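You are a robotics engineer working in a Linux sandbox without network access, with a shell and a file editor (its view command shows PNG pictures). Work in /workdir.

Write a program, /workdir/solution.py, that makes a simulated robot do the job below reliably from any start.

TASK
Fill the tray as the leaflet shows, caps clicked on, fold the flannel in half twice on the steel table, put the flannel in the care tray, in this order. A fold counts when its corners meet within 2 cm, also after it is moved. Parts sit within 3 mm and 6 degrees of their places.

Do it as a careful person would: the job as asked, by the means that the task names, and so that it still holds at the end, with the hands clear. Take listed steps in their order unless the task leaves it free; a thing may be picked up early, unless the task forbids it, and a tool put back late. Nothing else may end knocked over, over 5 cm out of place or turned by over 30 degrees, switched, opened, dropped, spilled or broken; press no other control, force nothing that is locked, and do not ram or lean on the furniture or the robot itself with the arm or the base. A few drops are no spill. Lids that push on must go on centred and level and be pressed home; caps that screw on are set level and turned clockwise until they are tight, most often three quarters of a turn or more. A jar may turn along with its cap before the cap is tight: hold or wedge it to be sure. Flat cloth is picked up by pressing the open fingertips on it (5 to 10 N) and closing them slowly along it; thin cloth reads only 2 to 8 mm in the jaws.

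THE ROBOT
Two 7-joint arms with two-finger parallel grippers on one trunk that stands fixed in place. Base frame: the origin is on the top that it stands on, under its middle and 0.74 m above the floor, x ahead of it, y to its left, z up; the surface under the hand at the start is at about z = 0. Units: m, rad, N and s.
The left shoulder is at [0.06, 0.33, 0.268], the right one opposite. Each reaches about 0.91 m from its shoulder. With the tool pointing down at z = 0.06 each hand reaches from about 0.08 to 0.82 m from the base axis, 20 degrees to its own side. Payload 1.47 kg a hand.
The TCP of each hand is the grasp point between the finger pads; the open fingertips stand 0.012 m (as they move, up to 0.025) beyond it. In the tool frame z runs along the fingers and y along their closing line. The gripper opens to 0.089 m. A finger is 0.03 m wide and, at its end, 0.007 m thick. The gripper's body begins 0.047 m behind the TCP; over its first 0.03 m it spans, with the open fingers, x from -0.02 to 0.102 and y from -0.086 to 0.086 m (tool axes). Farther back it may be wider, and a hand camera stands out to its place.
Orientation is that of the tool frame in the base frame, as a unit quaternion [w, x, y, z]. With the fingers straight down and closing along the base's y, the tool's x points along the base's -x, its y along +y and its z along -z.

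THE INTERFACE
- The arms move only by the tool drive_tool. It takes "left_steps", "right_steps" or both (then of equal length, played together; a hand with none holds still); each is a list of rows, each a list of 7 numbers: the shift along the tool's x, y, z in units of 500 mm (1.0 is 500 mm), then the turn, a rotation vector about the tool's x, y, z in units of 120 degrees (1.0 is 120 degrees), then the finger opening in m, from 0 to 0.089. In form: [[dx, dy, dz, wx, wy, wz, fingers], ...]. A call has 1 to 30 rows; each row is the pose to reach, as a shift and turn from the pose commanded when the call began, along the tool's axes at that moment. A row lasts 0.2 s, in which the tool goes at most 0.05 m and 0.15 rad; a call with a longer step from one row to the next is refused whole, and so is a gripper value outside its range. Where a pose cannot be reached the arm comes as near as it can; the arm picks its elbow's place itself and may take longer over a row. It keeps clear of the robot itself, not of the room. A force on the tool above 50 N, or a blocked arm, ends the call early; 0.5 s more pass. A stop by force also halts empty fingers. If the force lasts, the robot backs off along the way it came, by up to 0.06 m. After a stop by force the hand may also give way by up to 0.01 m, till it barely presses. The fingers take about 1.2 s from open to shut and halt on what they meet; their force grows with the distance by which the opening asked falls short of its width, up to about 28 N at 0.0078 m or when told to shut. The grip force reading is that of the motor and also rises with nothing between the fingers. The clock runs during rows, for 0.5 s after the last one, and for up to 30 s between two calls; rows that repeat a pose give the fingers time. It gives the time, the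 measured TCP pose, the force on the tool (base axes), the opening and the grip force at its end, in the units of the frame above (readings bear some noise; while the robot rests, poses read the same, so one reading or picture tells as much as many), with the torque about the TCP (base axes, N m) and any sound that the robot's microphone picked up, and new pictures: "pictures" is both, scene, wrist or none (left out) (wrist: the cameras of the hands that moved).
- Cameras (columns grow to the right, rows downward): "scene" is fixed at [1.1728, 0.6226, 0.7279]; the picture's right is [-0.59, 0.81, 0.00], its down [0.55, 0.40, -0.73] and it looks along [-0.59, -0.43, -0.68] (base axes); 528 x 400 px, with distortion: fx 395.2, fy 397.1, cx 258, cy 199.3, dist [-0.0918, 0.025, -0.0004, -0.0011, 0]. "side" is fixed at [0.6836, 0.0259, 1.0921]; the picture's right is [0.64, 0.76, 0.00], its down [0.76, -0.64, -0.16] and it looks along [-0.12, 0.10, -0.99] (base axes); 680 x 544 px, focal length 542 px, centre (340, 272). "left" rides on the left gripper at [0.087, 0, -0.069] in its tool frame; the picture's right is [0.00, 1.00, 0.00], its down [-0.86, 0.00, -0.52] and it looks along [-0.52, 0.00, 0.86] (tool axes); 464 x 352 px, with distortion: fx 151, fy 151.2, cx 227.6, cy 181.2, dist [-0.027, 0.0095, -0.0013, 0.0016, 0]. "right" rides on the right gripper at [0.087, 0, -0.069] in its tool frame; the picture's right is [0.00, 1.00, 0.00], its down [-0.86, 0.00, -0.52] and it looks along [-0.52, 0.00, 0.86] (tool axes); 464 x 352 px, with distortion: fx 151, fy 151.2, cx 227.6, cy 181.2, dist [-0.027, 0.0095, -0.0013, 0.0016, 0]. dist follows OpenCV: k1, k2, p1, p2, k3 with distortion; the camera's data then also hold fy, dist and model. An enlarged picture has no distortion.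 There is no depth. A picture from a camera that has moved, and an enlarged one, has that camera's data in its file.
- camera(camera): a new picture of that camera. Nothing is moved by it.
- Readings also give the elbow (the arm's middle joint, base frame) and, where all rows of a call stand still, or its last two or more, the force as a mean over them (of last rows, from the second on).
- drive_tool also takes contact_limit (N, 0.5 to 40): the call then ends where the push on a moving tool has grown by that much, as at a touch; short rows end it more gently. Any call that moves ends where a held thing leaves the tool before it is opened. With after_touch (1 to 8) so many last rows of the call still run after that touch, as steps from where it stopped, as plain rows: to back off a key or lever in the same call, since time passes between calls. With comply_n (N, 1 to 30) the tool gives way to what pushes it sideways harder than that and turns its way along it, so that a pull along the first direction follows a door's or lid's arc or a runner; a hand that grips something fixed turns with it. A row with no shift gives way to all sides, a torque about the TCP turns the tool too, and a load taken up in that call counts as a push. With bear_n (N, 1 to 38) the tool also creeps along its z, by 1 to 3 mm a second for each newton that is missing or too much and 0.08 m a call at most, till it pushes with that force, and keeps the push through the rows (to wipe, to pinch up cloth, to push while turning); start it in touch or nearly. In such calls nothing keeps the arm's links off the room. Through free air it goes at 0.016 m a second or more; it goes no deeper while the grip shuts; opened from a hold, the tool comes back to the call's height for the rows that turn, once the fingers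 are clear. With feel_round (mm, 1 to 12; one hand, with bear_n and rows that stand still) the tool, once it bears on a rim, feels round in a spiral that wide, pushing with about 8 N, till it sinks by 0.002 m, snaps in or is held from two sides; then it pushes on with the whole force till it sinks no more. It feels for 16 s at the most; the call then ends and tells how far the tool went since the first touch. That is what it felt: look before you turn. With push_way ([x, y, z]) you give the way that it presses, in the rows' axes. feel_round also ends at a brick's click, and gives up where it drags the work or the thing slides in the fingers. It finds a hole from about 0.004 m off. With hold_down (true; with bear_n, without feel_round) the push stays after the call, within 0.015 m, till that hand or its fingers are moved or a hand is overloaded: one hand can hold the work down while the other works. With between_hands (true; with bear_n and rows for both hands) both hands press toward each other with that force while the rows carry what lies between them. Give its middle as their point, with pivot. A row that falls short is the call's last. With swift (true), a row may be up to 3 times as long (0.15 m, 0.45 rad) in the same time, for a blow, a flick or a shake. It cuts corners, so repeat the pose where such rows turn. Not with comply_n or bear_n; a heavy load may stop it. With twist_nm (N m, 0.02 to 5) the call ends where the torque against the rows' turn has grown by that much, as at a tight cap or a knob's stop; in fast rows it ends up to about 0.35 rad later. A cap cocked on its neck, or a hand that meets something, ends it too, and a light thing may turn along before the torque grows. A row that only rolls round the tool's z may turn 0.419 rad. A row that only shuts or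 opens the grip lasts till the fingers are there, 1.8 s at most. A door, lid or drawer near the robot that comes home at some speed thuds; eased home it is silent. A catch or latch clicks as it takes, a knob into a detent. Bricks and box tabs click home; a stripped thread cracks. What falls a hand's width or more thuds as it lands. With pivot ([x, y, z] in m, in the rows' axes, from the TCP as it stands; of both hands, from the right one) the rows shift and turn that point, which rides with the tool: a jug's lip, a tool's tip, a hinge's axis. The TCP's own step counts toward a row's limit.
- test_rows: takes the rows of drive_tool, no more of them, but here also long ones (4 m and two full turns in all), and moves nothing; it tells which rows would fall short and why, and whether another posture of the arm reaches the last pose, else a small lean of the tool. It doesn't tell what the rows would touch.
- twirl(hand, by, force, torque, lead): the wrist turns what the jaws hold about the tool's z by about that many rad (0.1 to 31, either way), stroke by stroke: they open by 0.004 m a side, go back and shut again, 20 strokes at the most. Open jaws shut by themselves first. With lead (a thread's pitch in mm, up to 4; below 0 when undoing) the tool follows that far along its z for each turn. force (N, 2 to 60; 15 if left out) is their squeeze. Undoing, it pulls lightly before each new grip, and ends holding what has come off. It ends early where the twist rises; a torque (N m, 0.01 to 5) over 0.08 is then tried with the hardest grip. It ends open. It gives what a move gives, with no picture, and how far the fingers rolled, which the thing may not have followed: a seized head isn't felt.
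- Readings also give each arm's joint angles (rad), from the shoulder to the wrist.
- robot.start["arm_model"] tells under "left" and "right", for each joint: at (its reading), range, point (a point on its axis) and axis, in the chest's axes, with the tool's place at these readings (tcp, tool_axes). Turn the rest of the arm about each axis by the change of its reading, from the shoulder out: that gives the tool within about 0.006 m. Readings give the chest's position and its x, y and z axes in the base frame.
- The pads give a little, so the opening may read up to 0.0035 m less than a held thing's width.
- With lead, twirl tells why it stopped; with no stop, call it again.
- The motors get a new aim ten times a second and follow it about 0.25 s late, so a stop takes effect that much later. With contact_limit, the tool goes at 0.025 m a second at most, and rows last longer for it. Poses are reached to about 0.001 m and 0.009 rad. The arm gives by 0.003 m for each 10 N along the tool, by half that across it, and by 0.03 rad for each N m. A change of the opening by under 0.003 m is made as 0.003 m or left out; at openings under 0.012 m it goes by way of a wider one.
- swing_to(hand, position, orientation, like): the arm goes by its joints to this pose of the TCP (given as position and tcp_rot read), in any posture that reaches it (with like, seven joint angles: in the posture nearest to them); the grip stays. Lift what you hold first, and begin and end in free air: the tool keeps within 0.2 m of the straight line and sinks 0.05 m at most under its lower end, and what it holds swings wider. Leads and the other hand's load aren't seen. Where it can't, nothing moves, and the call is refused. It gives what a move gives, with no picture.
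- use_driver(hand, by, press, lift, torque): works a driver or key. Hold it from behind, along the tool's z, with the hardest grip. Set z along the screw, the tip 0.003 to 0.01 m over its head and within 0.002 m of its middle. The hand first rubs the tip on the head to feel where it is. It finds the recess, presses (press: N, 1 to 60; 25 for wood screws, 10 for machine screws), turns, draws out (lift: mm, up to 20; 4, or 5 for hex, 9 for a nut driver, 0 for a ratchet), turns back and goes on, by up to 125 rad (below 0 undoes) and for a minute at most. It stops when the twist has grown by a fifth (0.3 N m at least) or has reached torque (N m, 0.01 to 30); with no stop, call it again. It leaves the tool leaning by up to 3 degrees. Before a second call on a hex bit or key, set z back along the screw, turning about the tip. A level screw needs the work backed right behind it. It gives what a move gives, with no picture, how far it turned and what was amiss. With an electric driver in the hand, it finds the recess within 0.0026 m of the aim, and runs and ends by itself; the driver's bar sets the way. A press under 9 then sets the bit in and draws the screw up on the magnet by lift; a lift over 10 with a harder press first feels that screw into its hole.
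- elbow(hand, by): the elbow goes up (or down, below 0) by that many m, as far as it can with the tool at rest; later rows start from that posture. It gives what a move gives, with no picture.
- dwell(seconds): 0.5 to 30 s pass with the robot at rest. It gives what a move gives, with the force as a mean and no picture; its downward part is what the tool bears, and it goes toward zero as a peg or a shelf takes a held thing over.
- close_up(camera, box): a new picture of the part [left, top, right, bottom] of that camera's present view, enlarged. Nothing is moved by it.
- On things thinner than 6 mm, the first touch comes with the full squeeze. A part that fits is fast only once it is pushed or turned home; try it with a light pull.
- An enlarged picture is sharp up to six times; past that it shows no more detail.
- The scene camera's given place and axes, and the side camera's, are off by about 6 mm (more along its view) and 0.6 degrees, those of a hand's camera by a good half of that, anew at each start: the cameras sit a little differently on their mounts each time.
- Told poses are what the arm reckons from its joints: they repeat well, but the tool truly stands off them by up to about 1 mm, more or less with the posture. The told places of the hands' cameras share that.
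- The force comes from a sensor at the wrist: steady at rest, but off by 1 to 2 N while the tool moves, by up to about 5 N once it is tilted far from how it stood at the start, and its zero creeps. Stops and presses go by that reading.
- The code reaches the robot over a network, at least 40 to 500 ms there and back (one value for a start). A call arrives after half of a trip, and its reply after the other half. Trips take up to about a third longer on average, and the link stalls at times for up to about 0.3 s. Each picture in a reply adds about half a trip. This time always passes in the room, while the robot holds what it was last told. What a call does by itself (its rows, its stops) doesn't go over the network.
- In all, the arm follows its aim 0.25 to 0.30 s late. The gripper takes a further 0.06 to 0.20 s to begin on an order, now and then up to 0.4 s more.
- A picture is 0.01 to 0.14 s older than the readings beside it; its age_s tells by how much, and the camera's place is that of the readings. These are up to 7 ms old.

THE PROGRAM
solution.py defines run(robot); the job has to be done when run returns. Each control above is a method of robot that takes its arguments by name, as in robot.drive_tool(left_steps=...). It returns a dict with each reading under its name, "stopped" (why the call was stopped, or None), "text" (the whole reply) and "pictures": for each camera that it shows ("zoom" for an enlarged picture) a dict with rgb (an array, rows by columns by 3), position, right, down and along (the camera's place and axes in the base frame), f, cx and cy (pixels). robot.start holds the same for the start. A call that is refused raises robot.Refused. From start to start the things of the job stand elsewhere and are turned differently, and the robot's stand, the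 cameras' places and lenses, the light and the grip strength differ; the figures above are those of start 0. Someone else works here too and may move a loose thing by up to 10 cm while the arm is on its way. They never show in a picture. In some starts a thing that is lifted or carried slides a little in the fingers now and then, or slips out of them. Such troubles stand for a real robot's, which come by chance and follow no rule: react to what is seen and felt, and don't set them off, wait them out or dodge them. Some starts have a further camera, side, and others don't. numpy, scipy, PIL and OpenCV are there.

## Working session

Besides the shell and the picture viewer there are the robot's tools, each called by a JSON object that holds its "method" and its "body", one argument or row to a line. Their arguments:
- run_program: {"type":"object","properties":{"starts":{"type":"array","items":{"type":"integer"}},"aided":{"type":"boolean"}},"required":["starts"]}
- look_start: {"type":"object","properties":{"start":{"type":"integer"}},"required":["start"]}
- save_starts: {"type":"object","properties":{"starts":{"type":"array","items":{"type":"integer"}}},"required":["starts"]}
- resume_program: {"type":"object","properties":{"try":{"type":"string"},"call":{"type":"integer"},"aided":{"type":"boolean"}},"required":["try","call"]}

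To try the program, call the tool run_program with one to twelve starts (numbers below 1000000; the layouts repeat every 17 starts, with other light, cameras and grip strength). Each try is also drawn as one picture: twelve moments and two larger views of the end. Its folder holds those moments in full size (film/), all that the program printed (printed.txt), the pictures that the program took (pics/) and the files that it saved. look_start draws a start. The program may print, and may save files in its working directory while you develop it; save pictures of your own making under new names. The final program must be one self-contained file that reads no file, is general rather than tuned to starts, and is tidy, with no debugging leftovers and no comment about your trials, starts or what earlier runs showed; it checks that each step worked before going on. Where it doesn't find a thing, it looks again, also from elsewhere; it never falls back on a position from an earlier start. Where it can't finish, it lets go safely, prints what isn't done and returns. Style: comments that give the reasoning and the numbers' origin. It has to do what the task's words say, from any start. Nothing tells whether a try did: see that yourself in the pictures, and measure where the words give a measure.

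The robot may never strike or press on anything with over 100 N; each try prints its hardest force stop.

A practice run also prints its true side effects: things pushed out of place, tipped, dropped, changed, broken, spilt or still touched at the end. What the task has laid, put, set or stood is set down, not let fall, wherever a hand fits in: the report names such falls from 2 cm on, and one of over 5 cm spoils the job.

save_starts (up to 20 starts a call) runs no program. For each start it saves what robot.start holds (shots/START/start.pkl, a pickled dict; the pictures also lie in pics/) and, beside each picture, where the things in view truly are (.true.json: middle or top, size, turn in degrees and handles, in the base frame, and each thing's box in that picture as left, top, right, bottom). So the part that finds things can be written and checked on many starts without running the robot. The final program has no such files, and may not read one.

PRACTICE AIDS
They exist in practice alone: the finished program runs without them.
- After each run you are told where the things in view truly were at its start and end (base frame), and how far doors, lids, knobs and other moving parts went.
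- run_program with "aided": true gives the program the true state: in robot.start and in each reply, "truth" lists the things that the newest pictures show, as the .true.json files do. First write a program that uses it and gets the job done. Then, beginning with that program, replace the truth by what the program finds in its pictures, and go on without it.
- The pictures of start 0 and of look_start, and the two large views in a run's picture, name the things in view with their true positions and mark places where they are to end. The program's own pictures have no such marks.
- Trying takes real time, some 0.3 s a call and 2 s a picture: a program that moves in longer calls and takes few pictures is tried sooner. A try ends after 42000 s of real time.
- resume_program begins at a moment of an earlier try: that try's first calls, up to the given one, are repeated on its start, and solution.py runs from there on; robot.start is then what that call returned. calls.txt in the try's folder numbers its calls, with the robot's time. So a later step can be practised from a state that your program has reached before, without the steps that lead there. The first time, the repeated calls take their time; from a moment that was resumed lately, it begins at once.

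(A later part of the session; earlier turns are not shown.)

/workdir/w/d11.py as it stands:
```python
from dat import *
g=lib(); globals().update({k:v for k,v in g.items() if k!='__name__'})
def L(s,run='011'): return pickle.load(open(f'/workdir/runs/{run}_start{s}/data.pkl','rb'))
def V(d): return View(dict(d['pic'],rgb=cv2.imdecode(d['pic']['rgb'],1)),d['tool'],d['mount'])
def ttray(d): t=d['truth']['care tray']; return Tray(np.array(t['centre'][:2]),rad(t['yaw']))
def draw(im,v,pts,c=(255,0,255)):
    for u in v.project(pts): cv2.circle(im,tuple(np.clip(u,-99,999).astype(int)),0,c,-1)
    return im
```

```bash
cd /workdir/w/src; cat c_view.py d_things.py
```

```text
# ---------------------------------------------------------------- pictures


class View:
    """A hand camera's picture with its geometry.

    tool is the TCP, the tool's axes and the opening when it was taken; mount is the
    shift and the turn (tool axes) by which the camera truly sits off its told place.
    """

    def __init__(self, picture, tool, mount):
        self.picture, self.tool = picture, tool
        self.rgb = np.asarray(picture["rgb"], np.float32)
        self.size = np.array(self.rgb.shape[1::-1])
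        self.focal = np.array([picture["f"], picture.get("fy", picture["f"])])
        self.centre = np.array([picture["cx"], picture["cy"]])
        self.gradients = {}
        self.set_mount(mount)

    def set_mount(self, mount):
        axes = self.tool[1]
        turn = Rotation.from_rotvec(axes @ mount[3:]).as_matrix()
        self.eye = self.picture["position"] + axes @ mount[:3]
        self.frame = turn @ np.array([self.picture[name] for name in ("right", "down", "along")]).T

    def project(self, points):
        seen = (points - self.eye) @ self.frame
        flat = seen[..., :2] / np.maximum(seen[..., 2:], 1e-3)
        if self.picture.get("dist") is not None:
            k1, k2, p1, p2, _ = self.picture["dist"]
            square = np.sum(flat ** 2, -1, keepdims=True)
            flat = flat * (1 + k1 * square + k2 * square ** 2 + 2 * (flat @ [p2, p1])[..., None]) + square * [p2, p1]
        return flat * self.focal + self.centre

    def pixel(self, point):
        """The size of one pixel at this point."""
        return max((point - self.eye) @ self.frame[:, 2], 0.03) / self.focal[0]

    def sample(self, image, points):
        """The image's values where these points show, and zero outside it."""
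        where = self.project(points).astype(np.float32)
        rows = where.reshape(-1, where.shape[-2], 2)
        parts = [cv2.remap(image, rows[i:i + 30000], None, cv2.INTER_LINEAR) for i in range(0, len(rows), 30000)]
        return np.concatenate(parts).reshape(where.shape[:-1] + image.shape[2:])

    def shows(self, points):
        """Which points are in the picture and not behind the gripper."""
        where = self.project(points)
        position, axes, opening = self.tool
        eye, rays = (self.eye - position) @ axes, (points - self.eye) @ axes
        # The gripper's body cuts off the view 65 degrees from the fingers' way.
        free = np.all((where > 2) & (where < self.size - 3), -1) & (rays[..., 2] > -0.47 * rays[..., 0])
        for side in (-0.016, 0.0, 0.016):
            share = (side - eye[0]) / np.minimum(rays[..., 0], -1e-6)
            out = np.abs(eye[1] + share * rays[..., 1]) - opening / 2
            back = tip_length(opening) + 0.002 - eye[2] - share * rays[..., 2]
            free &= (share > 1) | (back < 0) | (out < -0.0015) | (out > 0.012 + 0.7 * back)
        return free

    @cached_property
    def hsv(self):
        return cv2.split(cv2.cvtColor(cv2.GaussianBlur(self.rgb, (0, 0), 0.7) / 255, cv2.COLOR_RGB2HSV))

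    @cached_property
    def colours(self):
        """For each colour, how well each pixel fits it, from 0 to 1."""
        hue, saturation, value = self.hsv
        lit = np.clip((value - 0.05) / 0.05, 0, 1)
        maps = {}
        for name, (middle, half, least) in HUES.items():
            off = np.abs((hue - middle + 180) % 360 - 180)
            maps[name] = np.clip((half - off) / 4 + 0.5, 0, 1) * np.clip((saturation / least - 1) * 3 + 0.5, 0, 1) * lit
        # Warm light tints white, and the steel is a darker white.
        maps["white"] = np.clip((0.4 - saturation) / 0.1, 0, 1) * value
        return maps

    @cached_property
    def tones(self):
        """Two mixes of the colours' logarithms: how teal a pixel is, and how much greener than blue."""
        red, green, blue = cv2.split(np.log(cv2.GaussianBlur(self.rgb, (0, 0), 0.7) + 8))
        # This one is the same all over the steel, in warm light and in cool shade.
        teal = green - 0.65 * red - 0.35 * blue
        return teal - np.median(np.append(teal[np.abs(teal) < 0.12], 0)), green - blue

    def cloth(self, tray_tone):
        """How well each pixel fits the flannel, from 0 to 1."""
        # The flannel is 0.45 teal and its sheen 0.12.  The tray is 0.22 teal, but 0.21 greener than the flannel.
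        teal, greener = self.tones[0], self.tones[1] - tray_tone
        return np.clip(teal / 0.2, 0, 1) * (greener < np.interp(teal, [0.27, 0.4], [-0.11, 0])) * (greener > -0.5)

    def edges(self, blur):
        """The colour gradient's outer product (xx, xy, yy); roots even out light and shade."""
        if blur not in self.gradients:
            soft = cv2.GaussianBlur(np.sqrt(self.rgb / 255), (0, 0), blur)
            dx, dy = (cv2.Sobel(soft, cv2.CV_32F, *order, scale=blur / 3.2) for order in ((1, 0), (0, 1)))
            self.gradients[blur] = np.dstack([(a * b).sum(2) for a, b in ((dx, dx), (dx, dy), (dy, dy))])
        return self.gradients[blur]

    def match(self, outline, moves=0.0, leeway=0.0):
        """How well each point of an outline (points, tangents), so moved, lies on an edge: 0 to 1."""
        points, tangents = outline
        x, y = unit(self.project(points + 1e-3 * tangents) - self.project(points)).astype(np.float32).T
        # The outlines themselves are true to about 0.5 mm.
        edges = self.edges(max(1, round(0.7 * max(leeway, 0.0005) / self.pixel(points.mean(0)))))
        xx, xy, yy = np.moveaxis(self.sample(edges, points + moves), -1, 0)
        along = np.maximum(x * x * xx + 2 * x * y * xy + y * y * yy, 0)
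        over = np.sqrt(np.maximum(xx + yy - along, 0))
        # An edge of 0.15 counts half, so one bright edge cannot outweigh many faint ones.
        return np.maximum(over - np.sqrt(along), 0) / (over + 0.15)


def circle(centre, radius, axis=UP):
    """Points 2 mm apart on a circle, and its tangents there."""
    first = unit(np.cross(axis, [0.6, 0.8, 0] if abs(axis[2]) > 0.5 else UP))
    angles = np.linspace(0, 2 * np.pi, int(np.pi * radius / 0.001) + 1)[1:]
    spokes = way(angles) @ np.array([first, np.cross(axis, first)])
    return centre + radius * spokes, np.cross(axis, spokes)


def line(start, end, step=0.002):
    """Points along a line, and its direction at each."""
    points = np.linspace(start, end, int(np.linalg.norm(end - start) / step) + 2)[1:-1]
    return points, unit(end - start) + 0 * points


def polygon(corners, step):
    return joined([line(a, b, step) for a, b in zip(corners, np.roll(corners, -1, 0))])


def joined(outlines):
    return tuple(np.concatenate(arrays) for arrays in zip(*outlines))


def hidden(points, eye, screens):
    """Which points have one of the screens (things that can tell what they hold) before them."""
    rays = points[:, None] + unit(eye - points)[:, None] * np.geomspace(0.001, 0.12, 30)[:, None]
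    return np.any([np.zeros(len(points), bool), *(screen.holds(rays).any(1) for screen in screens)], 0)


def sight(view, outline, screens=()):
    """A view with the part of an outline that it shows."""
    seen = view.shows(outline[0])
    seen[seen] = ~hidden(outline[0][seen], view.eye, screens)
    return view, (outline[0][seen], outline[1][seen])


def fit(sights, reach, shifts=FLAT, turns=(), pivot=0.0, lever=1.0, finest=0.0):
    """Lay outlines on the edges in their views, from coarse to fine.

    They move together along the shifts and round the turns (axes through the pivot), by
    about reach; a turn counts as the way it makes at the lever.  Gives the shift, the
    turn as a rotation vector, and the match of every point.
    """
    sights = [(view, outline) for view, outline in sights if len(outline[0])]
    if not sights:
        return np.zeros(3), np.zeros(3), np.zeros(1)
    fields = [np.array([shift + 0 * points for shift in shifts]
                       + [np.cross(axis, points - pivot) / lever for axis in turns]) for _, (points, _) in sights]
    pixel = min(view.pixel(points.mean(0)) for view, (points, _) in sights)
    best = np.zeros(len(shifts) + len(turns))
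    step = max(reach / {2: 12, 3: 6}.get(len(best), 2), min(pixel, reach / 2), finest)
    while True:
        offsets = best + grid(*[span(reach, step)] * len(best))
        matches = np.hstack([view.match(outline, np.tensordot(offsets, field, 1), step)
                             for (view, outline), field in zip(sights, fields)])
        index = matches.sum(1).argmax()
        best = offsets[index]
        if step <= max(0.3 * pixel, finest):
            turn = best[len(shifts):] @ np.reshape(turns, (-1, 3)) / lever
            return best[:len(shifts)] @ np.array(shifts), turn, matches[index]
        reach, step = step, step / 2


class Eyes:
    """The left hand's camera."""

    def __init__(self, arms):
        self.arms = arms
        self.mount = np.zeros(6)

    def view(self, picture):
        arms = self.arms
        return View(picture, (arms.position("left"), arms.axes("left"), arms.width("left")), self.mount)

    def whole(self):
        return self.view(self.arms.call("camera", camera="left")["pictures"]["left"])

    def enlarged(self, box):
        box = np.round(box).astype(int).tolist()
        return self.view(self.arms.call("close_up", camera="left", box=box)["pictures"]["zoom"])

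    def expected(self):
        """The geometry of a picture taken now, without taking one."""
        position, axes = self.arms.position("left"), self.arms.axes("left")
        right, down, along = CAMERA_AXES @ axes.T
        return self.view(dict(self.arms.robot.start["pictures"]["left"], position=position + axes @ CAMERA_AT,
                              right=right, down=down, along=along))

    def close(self, points, margin):
        """An enlarged picture that holds these points, with a margin round them."""
        view, points = self.expected(), np.atleast_2d(points)
        where = view.project(np.concatenate([points + margin * side for side in np.r_[view.frame.T, -view.frame.T]]))
        low, high = np.clip(where.min(0), 0, view.size), np.clip(where.max(0), 0, view.size)
        # More than six times shows no more detail.
        half = np.clip(np.max((high - low) / view.size), 1 / 6, 1) * view.size / 2
        middle = np.clip((low + high) / 2, half, view.size - half)
        return self.enlarged(np.r_[middle - half, middle + half])


# ---------------------------------------------------------------- the things on the table


@dataclass(frozen=True, eq=False)
class Part:
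    """A bottle or a cap.  base is the middle of the end that is meant to be down."""
    colour: str
    kind: str
    base: np.ndarray = field(default_factory=lambda: np.zeros(3))
    axis: np.ndarray = field(default_factory=lambda: UP)

    def __str__(self):
        return f"{self.colour} {self.kind}"

    @property
    def radius(self):
        return SIZES[self.colour][0 if self.kind == "bottle" else 4]

    @property
    def height(self):
        return SIZES[self.colour][1 if self.kind == "bottle" else 5]

    @property
    def top(self):
        return self.base + self.height * self.axis

    @property
    def middle(self):
        return self.base + self.height / 2 * self.axis

    @property
    def upright(self):
        return self.axis[2] > np.cos(rad(20))

    @property
    def steady(self):
        """Only what is squat stays upside down."""
        return self.axis[2] > -0.7 or self.rims[-1, 0] > self.height / 4

    @cached_property
    def rims(self):
        """Radius and height of each circle that shows as an edge, from the base up."""
        r, high, (neck, shoulder) = self.radius, self.height, SIZES[self.colour][2:4]
        if self.kind == "cap":
            return np.array([(neck + 0.0006, 0), (r, 0.0014), (r - 0.0002, high - 0.0002)])
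        band = [] if self.colour == "white" else [(r, shoulder - 0.0266), (r, shoulder - 0.0066)]
        return np.array([(r, 0.001), *band, (r, shoulder - 0.0008), (neck, shoulder - 0.0003),
                         (neck, high - 0.0014), (neck - 0.0012, high - 0.0002)])

    def own(self, points):
        """How far the points lie out from its axis, and up along it."""
        along = (points - self.base) @ self.axis
        return np.linalg.norm(points - self.base - along[..., None] * self.axis, axis=-1), along

    def holds(self, points):
        out, along = self.own(points)
        return out < np.interp(along + 0.0002, self.rims[:, 1], self.rims[:, 0], 0, 0) - 0.0003

    def distance(self, points):
        out, along = self.own(points)
        return np.maximum(out - self.radius, np.abs(along - self.height / 2) - self.height / 2)

    def overlaps(self, other):
        core = np.linspace(self.base, self.top, 7)[1:-1]
        return other.distance(core).min() < 0.004

    def sight(self, view, screens=()):
        """Its rims and side lines that show in a view, past itself and the screens."""
        lines = [circle(self.base + z * self.axis, r, self.axis) for r, z in self.rims]
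        toward = np.cross(self.axis, np.cross(view.eye - self.base, self.axis))
        for (r, low), (upper, high) in zip(self.rims, self.rims[1:]):
            grazing = r / max(np.linalg.norm(toward), 1e-6)
            if abs(r - upper) < 0.0005 and grazing < 1:
                for side in (-1, 1):
                    spoke = grazing * unit(toward) + side * np.sqrt(1 - grazing ** 2) * np.cross(self.axis, unit(toward))
                    lines.append(line(*(self.base + r * spoke + z * self.axis for z in (low, high))))
        return sight(view, joined(lines), [self, *screens])

    def moved(self, shift, turn=np.zeros(3)):
        axis = Rotation.from_rotvec(turn).apply(self.axis)
        return replace(self, base=self.middle + shift - self.height / 2 * axis, axis=axis)

    def flipped(self):
        return replace(self, base=self.top, axis=-self.axis)

    def fitted(self, views, reach, screens=(), shifts=FLAT, turns=(), finest=0.0):
        """The match of every outline point, and itself as laid on the edges in these views."""
        shift, turn, match = fit([self.sight(view, screens) for view in views], reach, shifts, turns,
                                 self.middle, max(self.height / 2, 0.02), finest)
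        return match, self.moved(shift, turn)

    def slid(self, view, reach, most, screens, axes):
        """The mean match, and itself as it is seen to have slid and tipped between pads with these axes."""
        options = []
        for tilt in span(most, rad(4)):
            _, guess = self.moved(0, tilt * axes[:, 1]).fitted([view], reach, screens, axes.T[::2])
            match, guess = guess.fitted([view], 0.001, screens, axes.T)
            # One view tells tilt and depth poorly, so a big change has to match clearly better.
            trust = 1 - 0.3 * abs(tilt) - np.linalg.norm(guess.middle - self.middle) / 0.1
            options.append((trust * match.mean(), match.mean(), guess))
        return best(options)[1:]

    def tint(self, views, screens=()):
        """How much of what should show in its colour does."""
        r, (neck, shoulder) = self.radius, SIZES[self.colour][2:4]
        bands = ([(r, 0.008), (r, 0.02), ((r + neck) / 2, shoulder)] if self.kind == "bottle"
                 else [(r, self.height / 2), (0.6 * r, self.height)])
        skin = joined([circle(self.base + z * self.axis, radius, self.axis) for radius, z in bands])
        shown = [sight(view, skin, [self, *screens])[1][0] for view in views]
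        values = [view.sample(view.colours[self.colour], points) for view, points in zip(views, shown) if len(points)]
        return np.concatenate(values).mean() if values else 0.0


@dataclass
class Frame:
    """A place on the table with a heading."""
    xy: np.ndarray
    yaw: float

    def to_base(self, points):
        points = np.array(points, float)
        points[..., :2] = self.xy + points[..., :1] * way(self.yaw) + points[..., 1:2] * across(way(self.yaw))
        return points

    def to_own(self, points):
        points = np.array(points, float)
        points[..., :2] = (points[..., :2] - self.xy) @ np.array([way(self.yaw), across(way(self.yaw))]).T
        return points

    def fitted(self, sights, reach, lever, finest=0.0):
        """The mean match, and itself as shifted and turned till the outlines lie on the edges."""
        shift, turn, match = fit(sights, reach, FLAT, [UP], at_height(self.xy, 0), lever, finest)
        return match.mean(), replace(self, xy=self.xy + shift[:2], yaw=self.yaw + turn[2])


class Tray(Frame):
    def socket(self, colour, z=DECK_Z):
        return self.to_base([SOCKET_X[colour], ROW_Y, z])

    def ring(self, colour):
        return joined([circle(self.socket(colour), SIZES[colour][0] + edge) for edge in RING_EDGES])

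    def outline(self):
        rims = [polygon(self.to_base(at_height(corners, DECK_Z)), 0.008)
                for corners in (SQUARE * TRAY_HALF, SQUARE * BAY_HALF + [0, BAY_Y])]
        return joined(rims + [tuple(array[::3] for array in self.ring(colour)) for colour in SOCKET_X])

    def distance(self, points):
        """The gap to its walls, or four times the gap to what is level, which may come closer."""
        own = self.to_own(points)
        outside = np.maximum(np.max(np.abs(own[..., :2]) - TRAY_HALF, -1), 4 * (own[..., 2] - DECK_Z))
        in_bay = np.minimum(np.min(BAY_HALF - np.abs(own[..., :2] - [0, BAY_Y]), -1), 4 * (own[..., 2] - FLOOR_Z))
        return np.maximum(outside, in_bay)

    def holds(self, points):
        return self.distance(points) < -0.0003


class Leaflet(Frame):
    """An A3 board that leans back on a prop; its frame is at the middle of its foot."""
    HALF, LENGTH = 0.21, 0.297
    SLOPE = unit(np.array([0, 0.134, 0.265]))

    def face(self, x, up):
        return self.to_base(np.multiply.outer(x, [1, 0, 0]) + np.multiply.outer(up, self.SLOPE))

    def outline(self, step):
        return polygon(self.face(SQUARE[:, 0] * self.HALF, (SQUARE[:, 1] > 0) * self.LENGTH), step)

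    def distance(self, points):
        own = self.to_own(points)
        nearest = self.face(np.clip(own[..., 0], -self.HALF, self.HALF), np.clip(own @ self.SLOPE, 0, self.LENGTH))
        return np.linalg.norm(points - nearest, axis=-1)


def hand_points(opening):
    """Points on the underside of the gripper and its camera, in the tool frame."""
    tip, inner = tip_length(opening), opening / 2
    # A finger is 0.007 thick at its end and thickens in two steps toward its knuckle.
    finger = np.concatenate([grid(span(0.016, 0.008), np.linspace(inner, inner + thick, 3), [z])
                             for z, thick in ((tip, 0.008), (tip - 0.012, 0.016), (tip - 0.04, 0.03))])
    return np.concatenate([finger, finger * [1, -1, 1],
                           grid(span(0.02, 0.02), span(0.086, 0.0143), [-0.047]),
                           grid(np.linspace(0.06, 0.105, 4), span(0.025, 0.0125), [-0.047]),
                           grid(np.linspace(-0.045, 0.06, 6), span(0.075, 0.025), [-0.077, -0.15]),
                           grid(span(0.045, 0.045), span(0.045, 0.045), [-0.11, -0.19, -0.23, -0.27])])


def reachable(hand, position, axes, bend=0.35):
    """Whether the arm has this pose with its elbow well bent, and its wrist by this much at least."""
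    # The wrist bends 0.247 behind the TCP and 0.076 aside; the links to it are 0.298 and 0.351 long.
    wrist = position - 0.247 * axes[:, 2] - SHOULDER[hand]
    wrist -= 0.076 * unit(wrist - (wrist @ axes[:, 2]) * axes[:, 2])
    length = np.linalg.norm(wrist)
    if not 0.135 < length < 0.625:
        return False
    # The forearm's axis lies 0.22 rad steeper than its link.
    slope = np.arcsin(wrist[2] / length) - np.arccos((length ** 2 + 0.351 ** 2 - 0.298 ** 2) / (0.702 * length)) - 0.22
    forearm = np.append(np.cos(slope) * unit(wrist[:2]), np.sin(slope))
    return forearm @ axes[:, 2] < np.cos(bend)
```

```bash
cd /workdir/w/src; cat d_tscene.py e_scout.py
```

```text
# ---------------------------------------------------------------- finding the things

CELL = 0.004
AREA = np.stack(np.meshgrid(np.arange(-0.1, 1.1, CELL), np.arange(-0.45, 0.9, CELL), indexing="ij"), -1)


def overhead(views, image, points):
    """For each point, the mean of an image (a function of the view) over the views that show it."""
    shown = np.array([view.shows(points) for view in views])
    values = np.array([view.sample(image(view), points) for view in views])
    return (values * shown).sum(0) / np.maximum(shown.sum(0), 1)


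def contrast(view, image, more, less, limit):
    """By how much the image is higher at some points than at their partners, counted up to a limit."""
    rise = np.clip(view.sample(image, more) - view.sample(image, less), -limit, limit)
    return np.mean(rise * view.shows(more) * view.shows(less), -1)


class Heap(cKDTree):
    """The cells of the table that the flannel covers."""

    def distance(self, points):
        """The gap to it; it lies up to 0.06 high."""
        return np.maximum(self.query(points[..., :2], distance_upper_bound=0.1)[0] - CELL, points[..., 2] - 0.06)

    def holds(self, points):
        return (self.distance(points) < 0) & (points[..., 2] < 0.033)


class Scene:
    """What is known of the things on the table."""

    def __init__(self):
        self.table = self.tray = self.leaflet = self.heap = None
        self.tray_tone = None  # the tray's colour in this light, which sets it off from the flannel
        self.loose = {}  # by name, the parts that were found and are still to be placed
        self.placed = []  # the parts in the tray

    def seat(self, part):
        """The part as it is to stand in the tray."""
        shoulder = SIZES[part.colour][3] if part.kind == "cap" else 0
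        return replace(part, base=self.tray.socket(part.colour, SEAT_Z + shoulder), axis=UP)

    def others(self, *parts):
        everything = [*self.loose.values(), *map(self.seat, self.placed)]
        return [other for other in everything if str(other) not in map(str, parts)]

    def room(self, points, others, mind_cloth=True):
        """The least gap between these points and the things; level tops may come four times as close."""
        gaps = [4 * points[:, 2], self.tray.distance(points), self.leaflet.distance(points) - 0.02]
        gaps += [other.distance(points) for other in others]
        if mind_cloth:
            gaps.append(self.heap.distance(points))
        return np.min(gaps)

    def ground(self, xy):
        """The height of what a thing would lie on here."""
        low, high = self.tray.distance(np.array([[*xy, 0.0], [*xy, 0.02]]))
        return DECK_Z if high < 0 else FLOOR_Z if low < 0 else 0.0

    def find_table(self, views):
        """The table's free edge, about 45 degrees to the robot's right; the floor is yellower than the steel."""
        options = []
        warmths = [np.log((view.rgb[..., 0] + 3) / (view.rgb[..., 2] + 3)) for view in views]
        for yaw in rad(45) + span(rad(15), rad(0.5)):
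            edges = np.outer(span(0.2, 0.002) - 0.4, across(way(yaw)))
            inner, outer = (Frame(np.zeros(2), yaw).to_base(grid(np.arange(0, 0.9, 0.01), [side], [0]))
                            + at_height(edges, 0)[:, None] for side in (0.006, -0.006))
            scores = sum(contrast(view, warmth, outer, inner, 0.2) for view, warmth in zip(views, warmths))
            options.append((scores.max(), Frame(edges[scores.argmax()], yaw)))
        self.table = best(options)[1]

    def find_leaflet(self, views):
        """The leaflet is brighter than what lies round it, all along its outline."""
        places = grid(np.arange(0.1, 0.7, 0.015), np.arange(0.1, 0.8, 0.015), [0])
        options = []
        for yaw in self.table.yaw + span(rad(45), rad(3)):
            points, tangents = Leaflet(np.zeros(2), yaw).outline(0.04)
            inward = np.cross(np.cross(tangents[0], tangents[-1]), -tangents)
            inner, outer = (points + places[:, None] + depth * inward for depth in (0.011, -0.014))
            scores = sum(contrast(view, np.log(view.hsv[2] + 0.02), inner, outer, 0.4) for view in views)
            options.append((scores.max(), Leaflet(places[scores.argmax(), :2], yaw)))
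        board = best(options)[1]
        match, self.leaflet = board.fitted([sight(view, board.outline(0.01)) for view in views], 0.02, 0.2)
        return match > 0.3

    def find_tray(self, views):
        """The tray is a green square with no green round it; its outline tells which way it faces."""
        green = overhead(views, lambda view: view.colours["green"], at_height(AREA, DECK_Z / 2)).astype(np.float32)
        cells = grid(span(0.22, CELL), span(0.22, CELL))
        options = []
        for yaw in rad(np.arange(0, 90, 3)):
            out = np.abs(Frame(np.zeros(2), yaw).to_own(cells)).max(1).reshape(int(len(cells) ** 0.5), -1)
            scores = cv2.filter2D(green, -1, np.select([out < 0.128, out < 0.155], [1.0, -1.5]))
            options.append((scores.max(), Tray(AREA.reshape(-1, 2)[scores.argmax()], yaw)))
        square = best(options)[1]
        trays = [replace(square, yaw=square.yaw + rad(turn)) for turn in (0, 90, 180, 270)]
        match, tray = best(tray.fitted([sight(view, tray.outline()) for view in views], 0.03, 0.15) for tray in trays)
        if match > 0.22:
            self.tray = tray
        return match > 0.22

    def find_cloth(self, views):
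        if self.tray_tone is None:
            floor = self.tray.to_base(grid(span(0.08, 0.01), span(0.08, 0.01), [FLOOR_Z]))
            self.tray_tone = np.median(overhead(views, lambda view: view.tones[1], floor))
        teal = largest_patch(overhead(views, lambda view: view.cloth(self.tray_tone), at_height(AREA, 0.02)) > 0.4, 5)
        self.heap = Heap(AREA[teal])

    def spots(self, part, views):
        """The likeliest places for a part: blobs of its colour on the table, clear of the leaflet."""
        colour = overhead(views, lambda view: view.colours[part.colour], at_height(AREA, min(part.height / 2, 0.02)))
        blobs = gaussian_filter(colour, 0.008 / CELL) - gaussian_filter(colour, 0.025 / CELL)
        x, y = np.moveaxis(self.leaflet.to_own(AREA), -1, 0)
        # The table is 0.75 deep, and ends 1.05 beyond the mast.
        free = ((np.abs(x) > Leaflet.HALF) | (y < 0)) & (np.abs(self.table.to_own(AREA) - [0.52, 0.36]) < [0.5, 0.36]).all(-1)
        free &= np.abs(np.linalg.norm(AREA - SHOULDER["left"][:2], axis=-1) - 0.52) < 0.34
        peaks = free & (blobs == maximum_filter(blobs, 5)) & (blobs > 0.01)
        return AREA[peaks][np.argsort(-blobs[peaks])[:16 if part.colour == "white" else 5]]

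    def guesses(self, part, views, axes):
        """(sureness, part) for each way that it might stand or lie at its likely places."""
        options = []
        for xy in self.spots(part, views):
            # Only what has fallen can be in the tray without having been placed.
            if len(axes) == 1 and self.ground(xy):
                continue
            for axis in axes:
                middle = at_height(xy, self.ground(xy) + (part.height / 2 if axis[2] else part.radius))
                guess = replace(part, axis=axis, base=middle - part.height / 2 * axis)
                if not guess.steady:
                    continue
                match, guess = guess.fitted(views, 0.018, finest=0.002)
                # A few outline points match by chance, so 40 misses are counted in.
                sureness = match.sum() / (len(match) + 40)
                options.append((sureness * min(1.0, guess.tint(views) / 0.45) if sureness > 0.1 else 0.0, guess))
        return options

    def assign(self, options, least, shunned):
        """Take the surest guesses first, for the parts not yet found, where nothing else is."""
        for sureness, guess in sorted(options, key=lambda option: -option[0]):
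            taken = self.others() + [wrong for wrong in shunned if str(wrong) == str(guess)]
            if sureness > least and str(guess) not in map(str, self.others()) and not any(map(guess.overlaps, taken)):
                self.loose[str(guess)] = guess

# ---------------------------------------------------------------- looking about

PARTS = [Part(colour, kind) for kind in ("bottle", "cap") for colour in SOCKET_X]
FALLEN = [-UP, *at_height(way(rad(np.arange(0, 360, 20))), 0)]
SURVEY_Z = 0.357  # over the leaflet's top
# Where the camera goes for a survey (degrees and distance from the shoulder): first, and if that fails.
STATIONS = (((-50, 0.55), (-15, 0.55), (20, 0.55)), ((25, 0.4), (5, 0.7), (-20, 0.38), (-60, 0.38)))
TILES = (0, 0, 0.625, 0.625), (0.375, 0, 1, 0.625)  # the part of a picture that the gripper leaves free


def evidence(match):
    """Outline points that match speak for a pose, and those that don't against it."""
    return np.sum(match - 0.2)


class Scout:
    """Carries the left hand's camera about and keeps the scene up to date."""

    def __init__(self, arms, eyes, scene, pilot):
        self.arms, self.eyes, self.scene, self.pilot = arms, eyes, scene, pilot
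        self.shunned = []  # guesses that a close look has refuted
        self.options = []

    def station(self, xy, z, pitch=rad(18), opening=KEEP):
        """A pose at a height with the camera over a place, or as near as the arm gets."""
        yaw, shoulder = azimuth("left", xy), SHOULDER["left"][:2]
        for distance in np.arange(max(np.linalg.norm(xy - shoulder), 0.35), 0.33, -0.02):
            axes = tool_axes(yaw, pitch)
            position = at_height(shoulder + distance * way(yaw) - (axes @ CAMERA_AT)[:2], z)
            if reachable("left", position, axes):
                break
        return np.array([*position, yaw, pitch, 0, opening])

    def survey(self, stations):
        views = []
        for turn, distance in stations:
            self.pilot.travel("left", self.station(SHOULDER["left"][:2] + distance * way(rad(turn)), SURVEY_Z, opening=WIDE))
            whole = self.eyes.whole()
            views += [whole, *(self.eyes.enlarged(np.tile(whole.size, 2) * tile) for tile in TILES)]
        return views

    def take_stock(self):
        """Find everything for the first time."""
        scene, views = self.scene, []
        for stations in STATIONS:
            views += self.survey(stations)
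            scene.find_table(views[::3])
            if scene.find_leaflet(views[::3]) and scene.find_tray(views):
                break
        else:
            raise Trouble("the leaflet or the tray is not to be seen")
        self.calibrate()
        for view in views:
            view.set_mount(self.eyes.mount)
        self.sort_out(views)

    def calibrate(self):
        """Find how the camera sits on its mount: seen from all sides, the rings must stay where they are."""
        tray, seen = self.scene.tray, []
        middle = tray.socket("white")
        for z, turn in ((0.24, -90), (0.24, 30), (0.24, 150), (0.145, 90), (0.145, -30), (0.145, -150)):
            self.pilot.travel("left", [*middle[:2], z, azimuth("left", middle) + rad(turn), 0, 0, WIDE])
            view = self.eyes.close([tray.socket(colour) for colour in SOCKET_X], 0.03)
            _, rough = tray.fitted([sight(view, tray.outline())], 0.015, 0.15)
            for colour in SOCKET_X:
                shift, _, match = fit([sight(view, rough.ring(colour))], 0.003)
                if match.sum() > 0.35 * len(rough.ring(colour)[0]):
                    seen.append((view, colour, view.project(rough.socket(colour) + shift)))
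        if len(seen) < 15:
            raise Trouble("the tray's rings are not to be seen")

        def misses(guess):
            # The mount is off by about 3.5 mm and 0.35 degrees; a ring is found within 0.3 mm.
            rows = [guess[:3] / 0.0035, guess[3:6] / 0.006]
            for view, colour, where in seen:
                view.set_mount(guess[:6])
                rows.append((view.project(Tray(guess[6:8], guess[8]).socket(colour)) - where) * view.pixel(middle) / 0.0003)
            return np.concatenate(rows)

        found = least_squares(misses, np.r_[np.zeros(6), tray.xy, tray.yaw], loss="soft_l1", x_scale=0.001).x
        self.eyes.mount, self.scene.tray = found[:6], Tray(found[6:8], found[8])

    def sort_out(self, views):
        """Find the flannel and the loose parts; what doesn't clearly stand may have fallen over."""
        scene = self.scene
        scene.find_cloth(views)
        scene.loose, self.shunned = {}, []
        wanted = [part for part in PARTS if str(part) not in map(str, scene.placed)]
        self.options = [option for part in wanted for option in scene.guesses(part, views, [UP])]
        scene.assign(self.options, 0.3, [])
        self.options += [option for part in wanted if str(part) not in scene.loose
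                         for option in scene.guesses(part, views, [UP, *FALLEN])]
        scene.assign(self.options, 0.12, [])

    def find_tray(self):
        for stations in STATIONS:
            views = self.survey(stations)
            if self.scene.find_tray(views):
                return views
        raise Trouble("the tray is not to be seen")

    def follow_tray(self, view, screens=()):
        """Keep up with the tray, which creeps when it is pressed; tells whether it is still about there."""
        scene = self.scene
        screens = [*scene.others(), *screens]
        for reach in (0.007, 0.015):
            sights = [scene.seat(part).sight(view, [scene.tray, *screens]) for part in scene.placed]
            match, tray = scene.tray.fitted([sight(view, scene.tray.outline(), screens), *sights], reach, 0.2)
            # In its place it matches by 0.23 or more, elsewhere by about 0.1.
            if match > 0.2:
                scene.tray = tray
                return True
            view = self.eyes.close(at_height(scene.tray.xy, DECK_Z), 0.18)
        return False

    def recognise(self, guesses, views, reach, freely=False):
        """A part as these close views show it near one of the guesses, on the table or freely in space; or None."""
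        screens = [self.scene.tray, self.scene.heap, *self.scene.others(*guesses)]
        options = []
        for guess in guesses:
            moves = ((np.eye(3), np.linalg.svd(guess.axis[None])[2][1:]) if freely
                     else (FLAT, () if abs(guess.axis[2]) > 0.7 else [UP]))
            _, guess = guess.fitted(views, reach, screens, *moves)
            match, guess = guess.fitted(views, 0.002, screens, *moves)
            options.append((evidence(match), match.sum() / (len(match) + 5), guess))
        _, match, guess = best(options)
        tint = guess.tint(views, screens)
        # In a dim picture the colour makes up for faint edges.  This sum is over 0.34 for a true pose, under 0.3 beside it.
        return guess if match + 0.15 * tint > 0.31 and tint > 0.3 and guess.steady else None

    def inspect(self, part):
        """Look at a guess from three sides, and find how the part stands or lies there."""
        views = []
        for turn in (-120, 0, 120):
            xy = part.middle[:2] + 0.09 * way(azimuth("left", part.middle) + rad(turn))
            pose = self.station(xy, TRAVEL_Z + 0.01, opening=WIDE)
            if self.scene.room(pose[:3] + hand_points(WIDE) @ tool_axes(*pose[3:6]).T, [], False) > 0:
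                self.pilot.travel("left", pose)
                views.append(self.eyes.close(part.middle, 0.07))
        if not views:
            return None
        fits = [replace(part, axis=axis, base=part.middle - part.height / 2 * axis).fitted(
            views, 0.024, [self.scene.tray, self.scene.heap], np.eye(3), finest=0.0015) for axis in (UP, *FALLEN)]
        # A cap is about as high as it is wide, so only a fine fit tells its axis.
        guesses = [guess for _, guess in sorted(fits, key=lambda option: -evidence(option[0]))[:3]]
        found = self.recognise(guesses + [guess.flipped() for guess in guesses], views, 0.006, True)
        return found if found and found.middle[2] > min(found.radius, found.height / 2) - 0.005 else None

    def search(self, part):
        """Make sure of a part whose place is in doubt, trying one guess after the other."""
        scene = self.scene
        for stations in (None, *STATIONS[::-1]):
            if stations:
                self.sort_out(self.survey(stations))
            for _ in range(3):
                if str(part) not in scene.loose:
                    break
                found = self.inspect(scene.loose[str(part)])
                if found:
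                    scene.loose[str(part)] = found
                    return
                self.shunned.append(scene.loose.pop(str(part)))
                scene.assign(self.options, 0.12, self.shunned)
        raise Trouble("it is not to be seen")
```

```bash
cd /workdir/w; cat sd.py; echo ----; cat sv3.py; echo ----; cat dev.py; echo ----; cat x9.py; cat un.py
```

```text
"dataset of twice-folded looks with truth"
from d11 import *
from multiprocessing import Pool
def job(a):
    run,s=a; out=[]; D=L(s,run); fs=sorted(glob.glob(f'/workdir/runs/{run}_start{s}/state_*.pkl'))
    if not fs: return out
    S=pickle.load(open(fs[0],'rb')); sc=Scene(); sc.table=Frame(*S['table']); sc.tray=ttray(D[8]); sc.find_cloth([V(d) for d in D[:9]])
    last=None; prev=None; cd=None
    for d in D:
        t=d['truth'].get('flannel')
        if not t: continue
        k=np.array(t['own_corners']); spread=cdist(k[:,:2],k[:,:2]).max(); tr=ttray(d)
        if d['tag'].endswith('second_fold/corner'): cd=d; last='C'; continue
        if d['tag'].endswith('look') and spread<.06 and t['lies_open']<.32:
            c=np.array(t['centre'][:2]); sc.tray=tr; tray=bool(sc.ground(c)); kind='tray' if tray else 'f2' if last=='C' else 'move'
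            if kind!='move': out.append(dict(run=run,s=s,kind=kind,d=d,cd=cd if kind=='f2' else None,table=S['table'],tray=(tr.xy,tr.yaw),tone=sc.tray_tone,k=k,c=c,spread=spread))
        last=d['tag']
    return out
if __name__=='__main__':
    jobs=[(f.split('/')[-1][:3],f.split('start')[1]) for r in sys.argv[1:] for f in sorted(glob.glob(f'/workdir/runs/{r}_start*'))]
    R=sum(Pool(2).map(job,jobs),[]); pickle.dump(R,open('/workdir/w/stacks.pkl','wb')); print(len(R))
    for kind in('f2','tray'): print(kind,sorted(round(r['spread']*1e3) for r in R if r['kind']==kind))
----
from d11 import *
R=pickle.load(open('/workdir/w/stacks.pkl','rb'))
class Ey:
    def close(s,*a): return s.v
def prep(r):
    sc=Scene(); sc.table=Frame(*r['table']); sc.tray=Tray(*r['tray']); sc.tray_tone=r['tone']; f=Folder(None,Ey(),sc,None,None); f.eyes.v=V(r['d'])
    sh=f.outline(r['c'],.014,.17); o=unit(r['k'][:,:2].mean(0)-r['c']); tray=r['kind']=='tray'
    y=nearest_turn(sc.tray.yaw,heading(o)+np.pi*.75,np.pi/2) if tray else sc.table.yaw
    return f,sh,y,STACK_Z+.004*tray
O=[]
for r in R:
    f,sh,y,z=prep(r)
    if not sh.is_folded(2,y): continue
    c,o=sh.open_corner(y); top=sh.top_corner(c,o,z); P=[top,*sh.jutting(c,o,z-.008)]; cs=sh.corners(y)
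    k=r['k'][np.argsort(r['k'][:,2])]; T=(top-cs[1])@o; T2=(top-(cs[1]+cs[2])/2)@o
    O.append((r['run'],r['s'],r['kind'],r['spread'],cdist(P,P).max(),T,T2,(top-k[0,:2])@o,(top-k[3,:2])@o,P,top,o))
pickle.dump(O,open('/tmp/O.pkl','wb'))
for kind in('tray','f2'):
    A=np.array([x[3:9] for x in O if x[2]==kind])*1e3; ok=np.abs(A[:,5])<6
    for j in(2,3):
        e=2*A[:,j]-A[:,4]; print(kind,len(A),ok.sum(),'const',np.median(e[ok]).round(1),e[ok].std().round(1),np.percentile(e[ok],[2,10,90,98]).round(), 'fit',np.polyfit(A[ok,j],A[ok,4],1).round(2))
for K in(.284,.288,.292):
    print(K)
    for x in O:
        P=x[9]+[x[10]-max(2*x[5]-K,0)*x[11]]; e=cdist(P,P).max()
        if e>x[4]+.002 and e>.016 or x[7]>.012: print('  ',x[:3],np.round(np.array([x[3],x[4],e,x[7],2*x[5]-K])*1e3))
----
import pickle,traceback,builtins
np.set_printoptions(precision=3,suppress=True,linewidth=250)
LOG=open('log.txt','w'); DATA=[]; TRUTH={}; ST={'n':0,'tag':[],'arms':None,'shots':0}
def log(*a): LOG.write(f"[{ST['n']} {ST['arms'].now['t'] if ST['arms'] else 0:.0f}] "+' '.join(str(x) for x in a)+'\n'); LOG.flush()
def print(*a): log('PRINT',*a); builtins.print(*[str(x)[:150] for x in a])
NAME={('orange','bottle'):'antiseptic spray bottle',('blue','bottle'):'mouth drops bottle',('white','bottle'):'wound gel jar',('yellow','bottle'):'wound powder shaker',('red','bottle'):'swab tube'}
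def tname(p): return NAME.get((p.colour,p.kind),str(p))
mm=lambda x:np.round(np.array(x)*1e3).astype(int).tolist()
_call=Arms.call
def call(self,control,**kw):
    ST['arms']=self; ST['n']+=1
    if self.now['t']>CAP: raise RuntimeError('time cap')
    try: r=_call(self,control,**kw)
    except Refusal as e: log('REFUSED',control,str(e)[:150]); raise
    for t in r.get('truth') or []:
        o=TRUTH.get(t['name'])
        if o and 'centre' in t and t['name'] not in('flannel',ST.get('cur')) and np.linalg.norm(np.array(t['centre'])-o['centre'])>.004: log('   MOVED',t['name'],o['centre'],t['centre'])
        TRUTH[t['name']]=t
    st=r.get('stopped')
    if (st and 'as much as was asked' not in st) or r.get('heard') or control=='swing_to' or 'feel_round' in kw: log('   ',ST['tag'][-1:],control,'feel'*('feel_round' in kw),st and st[:150],r.get('heard',''))
    if 'short' in r.get('text',''): log('   SHORT',ST['tag'][-1:],[l[:200] for l in r['text'].splitlines() if 'short' in l][:1])
    return r
Arms.call=call
_view=Eyes.view
def view(self,picture):
    v=_view(self,picture)
    if picture['rgb'] is not self.arms.robot.start['pictures']['left']['rgb']:
        DATA.append(dict(n=ST['n'],tag='/'.join(ST['tag']),cur=ST.get('cur'),pic=dict(picture,rgb=cv2.imencode('.png',picture['rgb'])[1]),tool=v.tool,mount=self.mount,truth=dict(TRUTH)))
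    return v
Eyes.view=view
def wrap(cls,name,after=None,before=None):
    f=getattr(cls,name)
    def g(s,*a,**k):
        ST['tag'].append(name)
        try:
            before and before(s,*a); o=f(s,*a,**k); after and after(s,o,*a); return o
        finally: ST['tag'].pop()
    setattr(cls,name,g)
def err(p):
    t=TRUTH.get(tname(p)); return mm(p.middle-t['centre']) if t else '?'
def cloth(scene):
    t=TRUTH.get('flannel')
    return (mm(scene.table.to_own(t['own_corners'])),t['lies_open'],t['top_z']) if t else ''
def shot(s,tag,C,r=.2):
    if not SHOTS: return
    c=s.arms.robot.start['pictures']['scene']; d=np.array(C)-c['position']; z=d@c['along']; x=np.array([d@c['right'],d@c['down']])/z*c['f']+[c['cx'],c['cy']]; h=min(r/z*c['f'],199)*np.array([1.32,1]); x=np.clip(x,h,np.array([528,400])-h)
    p=s.arms.call('close_up',camera='scene',box=np.r_[x-h,x+h].astype(int).tolist())['pictures']['zoom']; cv2.imwrite(f"v_{ST['shots']:02d}_{tag}.png",p['rgb'][...,::-1]); ST['shots']+=1; log(' shot',tag,*cloth(s.scene))
SHOTS=True; CAP=860
def dump(s):
    sc=s.scene; fr=lambda f:(f.xy,f.yaw)
    pickle.dump(dict(table=fr(sc.table),tray=fr(sc.tray),leaflet=fr(sc.leaflet),mount=s.eyes.mount,xy=getattr(s,'xy',None),tried=getattr(s,'tried',[]),opening=s.arms.opening,placed=[str(p) for p in sc.placed],
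        start={k:(v if k!='pictures' else {c:dict(p,rgb=np.zeros((1,1,3))+0*np.zeros(1) if 0 else p['rgb'].shape) for c,p in v.items()}) for k,v in s.arms.robot.start.items() if k not in('truth','text')},now={k:v for k,v in s.arms.now.items() if k not in('truth','text','pictures','arm_model')}),open(f"state_{ST['n']}.pkl",'wb'))
for n in('survey','calibrate','find_tray','search'): wrap(Scout,n)
for n in('pick','insert','set_down','nudge'): wrap(Filler,n,before=lambda s,*a,n=n:n in('set_down','nudge') and log(' ',n))
wrap(Scout,'sort_out',lambda s,o,*a:log('sort_out',{k:err(p) for k,p in s.scene.loose.items() if not p.upright or err(p)=='?' or np.abs(err(p)).max()>4},'missing',[str(p) for p in PARTS if str(p) not in s.scene.loose and str(p) not in map(str,s.scene.placed)]))
wrap(Scout,'inspect',lambda s,o,p:log('  inspect',p,err(p),'->',o and (o.axis,err(o))))
wrap(Scout,'take_stock',lambda s,o:log('stock table',s.scene.table,'tray',mm(s.scene.tray.xy-TRUTH['care tray']['centre'][:2]) if TRUTH else '','mount',s.eyes.mount*1e3))
wrap(Filler,'bring',lambda s,o,p,*a:log('placed',p,err(s.scene.seat(p))),lambda s,p,*a:ST.update(cur=tname(p)))
wrap(Filler,'confirm',lambda s,o,p,*a:err(o)!='?' and np.abs(err(o)).max()>2 and log('  confirm',p,err(o)))
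wrap(Filler,'check_hold',lambda s,o,*a:log('  hold',err(s.carried()),'tilt',np.degrees(np.arccos(s.carried().axis[2])).round(1)))
wrap(Filler,'is_home',lambda s,o,p,*a:o or log('  not home',p))
wrap(Filler,'press',lambda s,o,p:log('  press',o))
wrap(Folder,'look',lambda s,o,f:(log('look',f,o.whole,'sides',mm(o.sides(s.scene.table.yaw)),'at',mm(s.scene.table.to_own(o.corners(s.scene.table.yaw))),'blunt',mm(cdist(o.corners(s.scene.table.yaw),o.points).min(1)),'area %.2f'%(o.area/.09),*([gaps(s)] if gaps(s) else ['truth',*cloth(s.scene)])),dump(s)),lambda s,f:dump(s))
wrap(Folder,'choose_tips',lambda s,o,sh:log(' tips',{h:(mm(s.scene.table.to_own(xy)),round(np.degrees(a-s.scene.table.yaw))) for h,(xy,a) in o[0].items()},'sense',o[1]))
wrap(Folder,'from_above',lambda s,o,xy,a:log(' above',mm(s.scene.table.to_own(o[0])),round(np.degrees(o[1]-s.scene.table.yaw))))
wrap(Folder,'take',lambda s,o,p,*a:log(' take',ST['tag'][-2:-1],{h:(s.arms.width(h),mm(s.scene.table.to_own(s.arms.position(h))),s.arms.now[h+'_force'][2]) for h in p}))
def gaps(s):
    "corner offsets from the bottom corner, in the frame (outward, aside) of the stack or the table"
    t=TRUTH.get('flannel')
    if not t: return ''
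    k=s.scene.table.to_own(t['own_corners'])
    if cdist(k[:,:2],k[:,:2]).max()<.08:
        o=unit(k[:,:2].mean(0)-s.scene.table.to_own(t['centre'])[:2]); o=way(nearest_turn(heading(o)-np.pi/4,0)); o=way(nearest_turn(s.scene.tray.yaw-s.scene.table.yaw if s.scene.ground(t['centre'][:2]) else 0,heading(o),np.pi/2))
        k=k[ST['order']][[2,1,0,3]] if 'order' in ST else k[np.argsort(k[:,2])]; d=k[1:]-k[0]
        return f"STACK {mm(np.c_[d[:,:2]@o,d[:,:2]@across(o),d[:,2]])} max {mm(cdist(k[:,:2],k[:,:2]).max())} base {mm(k[0])}"
    if 'order' in ST and t['lies_open']<.6: k=k[ST['order']]; return f"STRIP {mm(np.array([k[0]-k[3],k[1]-k[2]])*[-1,-1,1])} base {mm(k[2])}"
    return ''
def order(s):
    if 'flannel' in TRUTH: c=s.scene.table.to_own(TRUTH['flannel']['own_corners'])[:,:2]; ST['order']=np.roll(np.argmax((c-c.mean(0))@SQUARE.T,0),2)
wrap(Folder,'lay',lambda s,o,ps,z,*a:(shot(s,'laid',[*np.mean([p.spot for p in ps.values()],0),0],.2 if len(ps)>1 else .15),log(' RES',ST['tag'][-2:-1],gaps(s))),
     lambda s,ps,z,*a:(log(' lay',{h:(s.arms.width(h),mm(s.scene.table.to_own(s.arms.position(h)))) for h in ps}),len(ps)==1 and shot(s,'over',s.arms.position('left')*[1,1,0],.15)))
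wrap(Folder,'mismatch',lambda s,o,*a:log(' MIS',mm(o),gaps(s)))
wrap(Folder,'put_back',before=lambda s:(log(' put_back',list(s.taken),[s.arms.width(h) for h in HANDS]),shot(s,'setback',[*s.site().xy,.1],.3)))
wrap(Folder,'corner',lambda s,o,e,*a:log(' corner',mm(s.scene.table.to_own(e)),'->',mm(s.scene.table.to_own(o))))
wrap(Folder,'draw_out',lambda s,o,p,*a:shot(s,'drawn',[*s.site().xy,0],.28))
wrap(Folder,'first_fold',before=lambda s,*a:order(s))
for n in('spread','peel','first_fold','second_fold','stow'): wrap(Folder,n,before=lambda s,*a,n=n:log(n))
_run=run
def run(robot):
    for t in robot.start.get('truth') or []: TRUTH[t['name']]=t
    try: globals().get('setup',lambda r:0)(robot); _run(robot)
    except Exception: print('CRASH',traceback.format_exc()[-140:]); log(traceback.format_exc())
    finally: log('END'); pickle.dump(DATA,open('data.pkl','wb'))
----
CAP=340; SHOTS=False
def xkey(robot): f=robot.start['pictures']['scene']['f']+1e3*robot.start['left_position'][0]; return list(XK).index(min(XK,key=lambda s:abs(XK[s]-f)))
def setup(robot):
    i=xkey(robot); off=np.array([(7,-7),(-7,7),(9,0),(0,9),(0,-9),(-8,0),(5,5),(0,-6),(6,0),(-5,-5),(9,-9),(0,6)][i%12])/1e3; log('VAR',i,off)
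    Filler.fill=lambda s:None; X=dict(first=True); _ps=Folder.plan_stow; _arc=Folder.arc; _mis=Folder.mismatch
    def ps(f,*a):
        f.scene.placed=list(PARTS)
        try: return _ps(f,*a)
        finally: f.scene.placed=[]
    def arc(f,p,l,z,*a):
        if X['first'] and z>.02: ah=-l.inward; l.spot=l.spot+off[0]*ah+off[1]*across(ah)
        return _arc(f,p,l,z,*a)
    def mis(f,sh,yaw):
        m=_mis(f,sh,yaw); c,o=sh.open_corner(yaw); g=f.scene.ground(sh.middle); ST['tag'].append('extra')
        for turn,out,z in((45,.05,.155),(15,0,.155),(75,0,.155)):
            pose=level(c+out*way(heading(o)+rad(turn)),z,nearest_turn(heading(o)+rad(turn),azimuth('left',c)),WIDE)
            if f.gap({'left':[pose]})>0 and (turn==45 or not g): f.pilot.travel('left',pose); f.outline(c,g+.007,.075)
        ST['tag'].pop()
        if g: X['first']=False
        return 0 if X['first'] else m
    Folder.plan_stow=ps; Folder.arc=arc; Folder.mismatch=mis
"offline reading of an unaided try's pictures"
import sys,json,glob,re,cv2,numpy as np,pickle,os
sys.path.insert(0,'/workdir/w')
from dat import lib,sheet
G=lib(); globals().update({k:v for k,v in G.items() if not k.startswith('__')})
def load(d):
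    P=[]
    for f in sorted(glob.glob(d+'/pics/*.json')):
        n,k=os.path.basename(f)[:-5].split('_')
        if int(n)==0 or k not in('left','zoom'): continue
        j=json.load(open(f)); j={a:(np.array(b) if isinstance(b,list) else b) for a,b in j.items()}; j['file']=f[:-5]+'.png'; j['n']=int(n); j['kind']=k; P.append(j)
    T=[float(l.split()[1]) for l in open(d+'/calls.txt') if l.split()[-1] in('camera','close_up')]; C=[int(l.split()[0]) for l in open(d+'/calls.txt') if l.split()[-1] in('camera','close_up')]
    for p,t,c in zip(P,T,C): p['t']=t; p['call']=c
    return P
def mk(p,mount,w=.089):
    axes=np.array([p['right'],p['down'],p['along']]).T@CAMERA_AXES
    return View(dict(p,rgb=cv2.imread(p['file'])[...,::-1].copy()),(p['position']-axes@CAMERA_AT,axes,w),mount)
class Stub:
    def __init__(s,P): s.P=list(P); s.mount=np.zeros(6)
    def nx(s,*a): return mk(s.P.pop(0),s.mount)
    whole=enlarged=close=nx
    def travel(s,*a,**k): pass
def stock(d):
    P=load(d); f=d+'/stock.pkl'; sc=Scene()
    if not os.path.exists(f):
        e=Stub(P); so=Scout(None,e,sc,e); so.sort_out=lambda v:sc.find_cloth(v); so.take_stock()
        pickle.dump((e.mount,sc.table.xy,sc.table.yaw,sc.tray.xy,sc.tray.yaw,sc.tray_tone,sc.leaflet.xy,sc.leaflet.yaw),open(f,'wb'))
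    m,a,b,c,e,t,l,ly=pickle.load(open(f,'rb')); sc.table=Frame(a,b); sc.tray=Tray(c,e); sc.tray_tone=t; sc.leaflet=Leaflet(l,ly)
    return P,m,sc
def aim(v):
    r=v.frame@np.r_[(v.size/2-v.centre)/v.focal,1]; return (v.eye-r*v.eye[2]/r[2])[:2]
mm=lambda x:np.round(np.array(x)*1e3).astype(int).tolist()
def top(v,sc,c,r=.22,px=.0016,z=.008):
    s=span(r,px); g=sc.table.to_base(at_height(grid(s,s).reshape(len(s),-1,2)+c,z)); im=v.sample(v.rgb,g); return np.ascontiguousarray(np.rot90(im))
def looks(d):
    P,m,sc=stock(d); out=[]
    for p in P:
        if p['kind']!='zoom' or p['t']<200: continue
        v=mk(p,m); z=v.tool[0][2]; pitch=np.degrees(np.arccos(-v.tool[1][2,2]))
        if abs(pitch-15)>1.5 or not(abs(z-.31)<.005 or abs(z-.22)<.005): continue
        two=abs(z-.22)<.005; xy=aim(v); cloth,light=v.cloth(sc.tray_tone),v.hsv[2]; ing=sc.ground(v.eye[:2])
        if ing: cloth=cloth*(light>.42*np.average(light,weights=cloth+1e-9))
        try: sh=Shape(v,cloth,v.eye[:2],.014 if two else .006)
        except Trouble: continue
        out.append((p,v,sh,two,ing))
    return sc,out
if __name__=='__main__':
    d=glob.glob(f'/workdir/runs/{sys.argv[1]}_start{sys.argv[2]}')[0]; sc,L=looks(d); ims=[]; y=sc.table.yaw
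    a,b=(int(x) for x in sys.argv[3:5]) if len(sys.argv)>3 else (0,99)
    for k,(p,v,sh,two,ing) in list(enumerate(L))[a:b]:
        f=[n for n in range(3) if sh.is_folded(n,y)]
        print(k,p['call'],round(p['t']),'tray' if ing else 'two' if two else '','area %.2f'%(sh.area/.09),'sides',mm(sh.sides(y)),'blunt',mm(cdist(sh.corners(y),sh.points).min(1)),'folded',f,'mis',two and not ing and mm(sh.mismatch(y,STACK_Z)))
        im=top(v,sc,sc.table.to_own(sh.middle),*((.12,.00087) if two else (.22,.0016))).astype(np.uint8); cv2.putText(im,f'{k} t{p["t"]:.0f}',(3,14),0,.5,(255,255,0),1); ims.append(im)
    sheet(ims,7,'/tmp/a.png')
```

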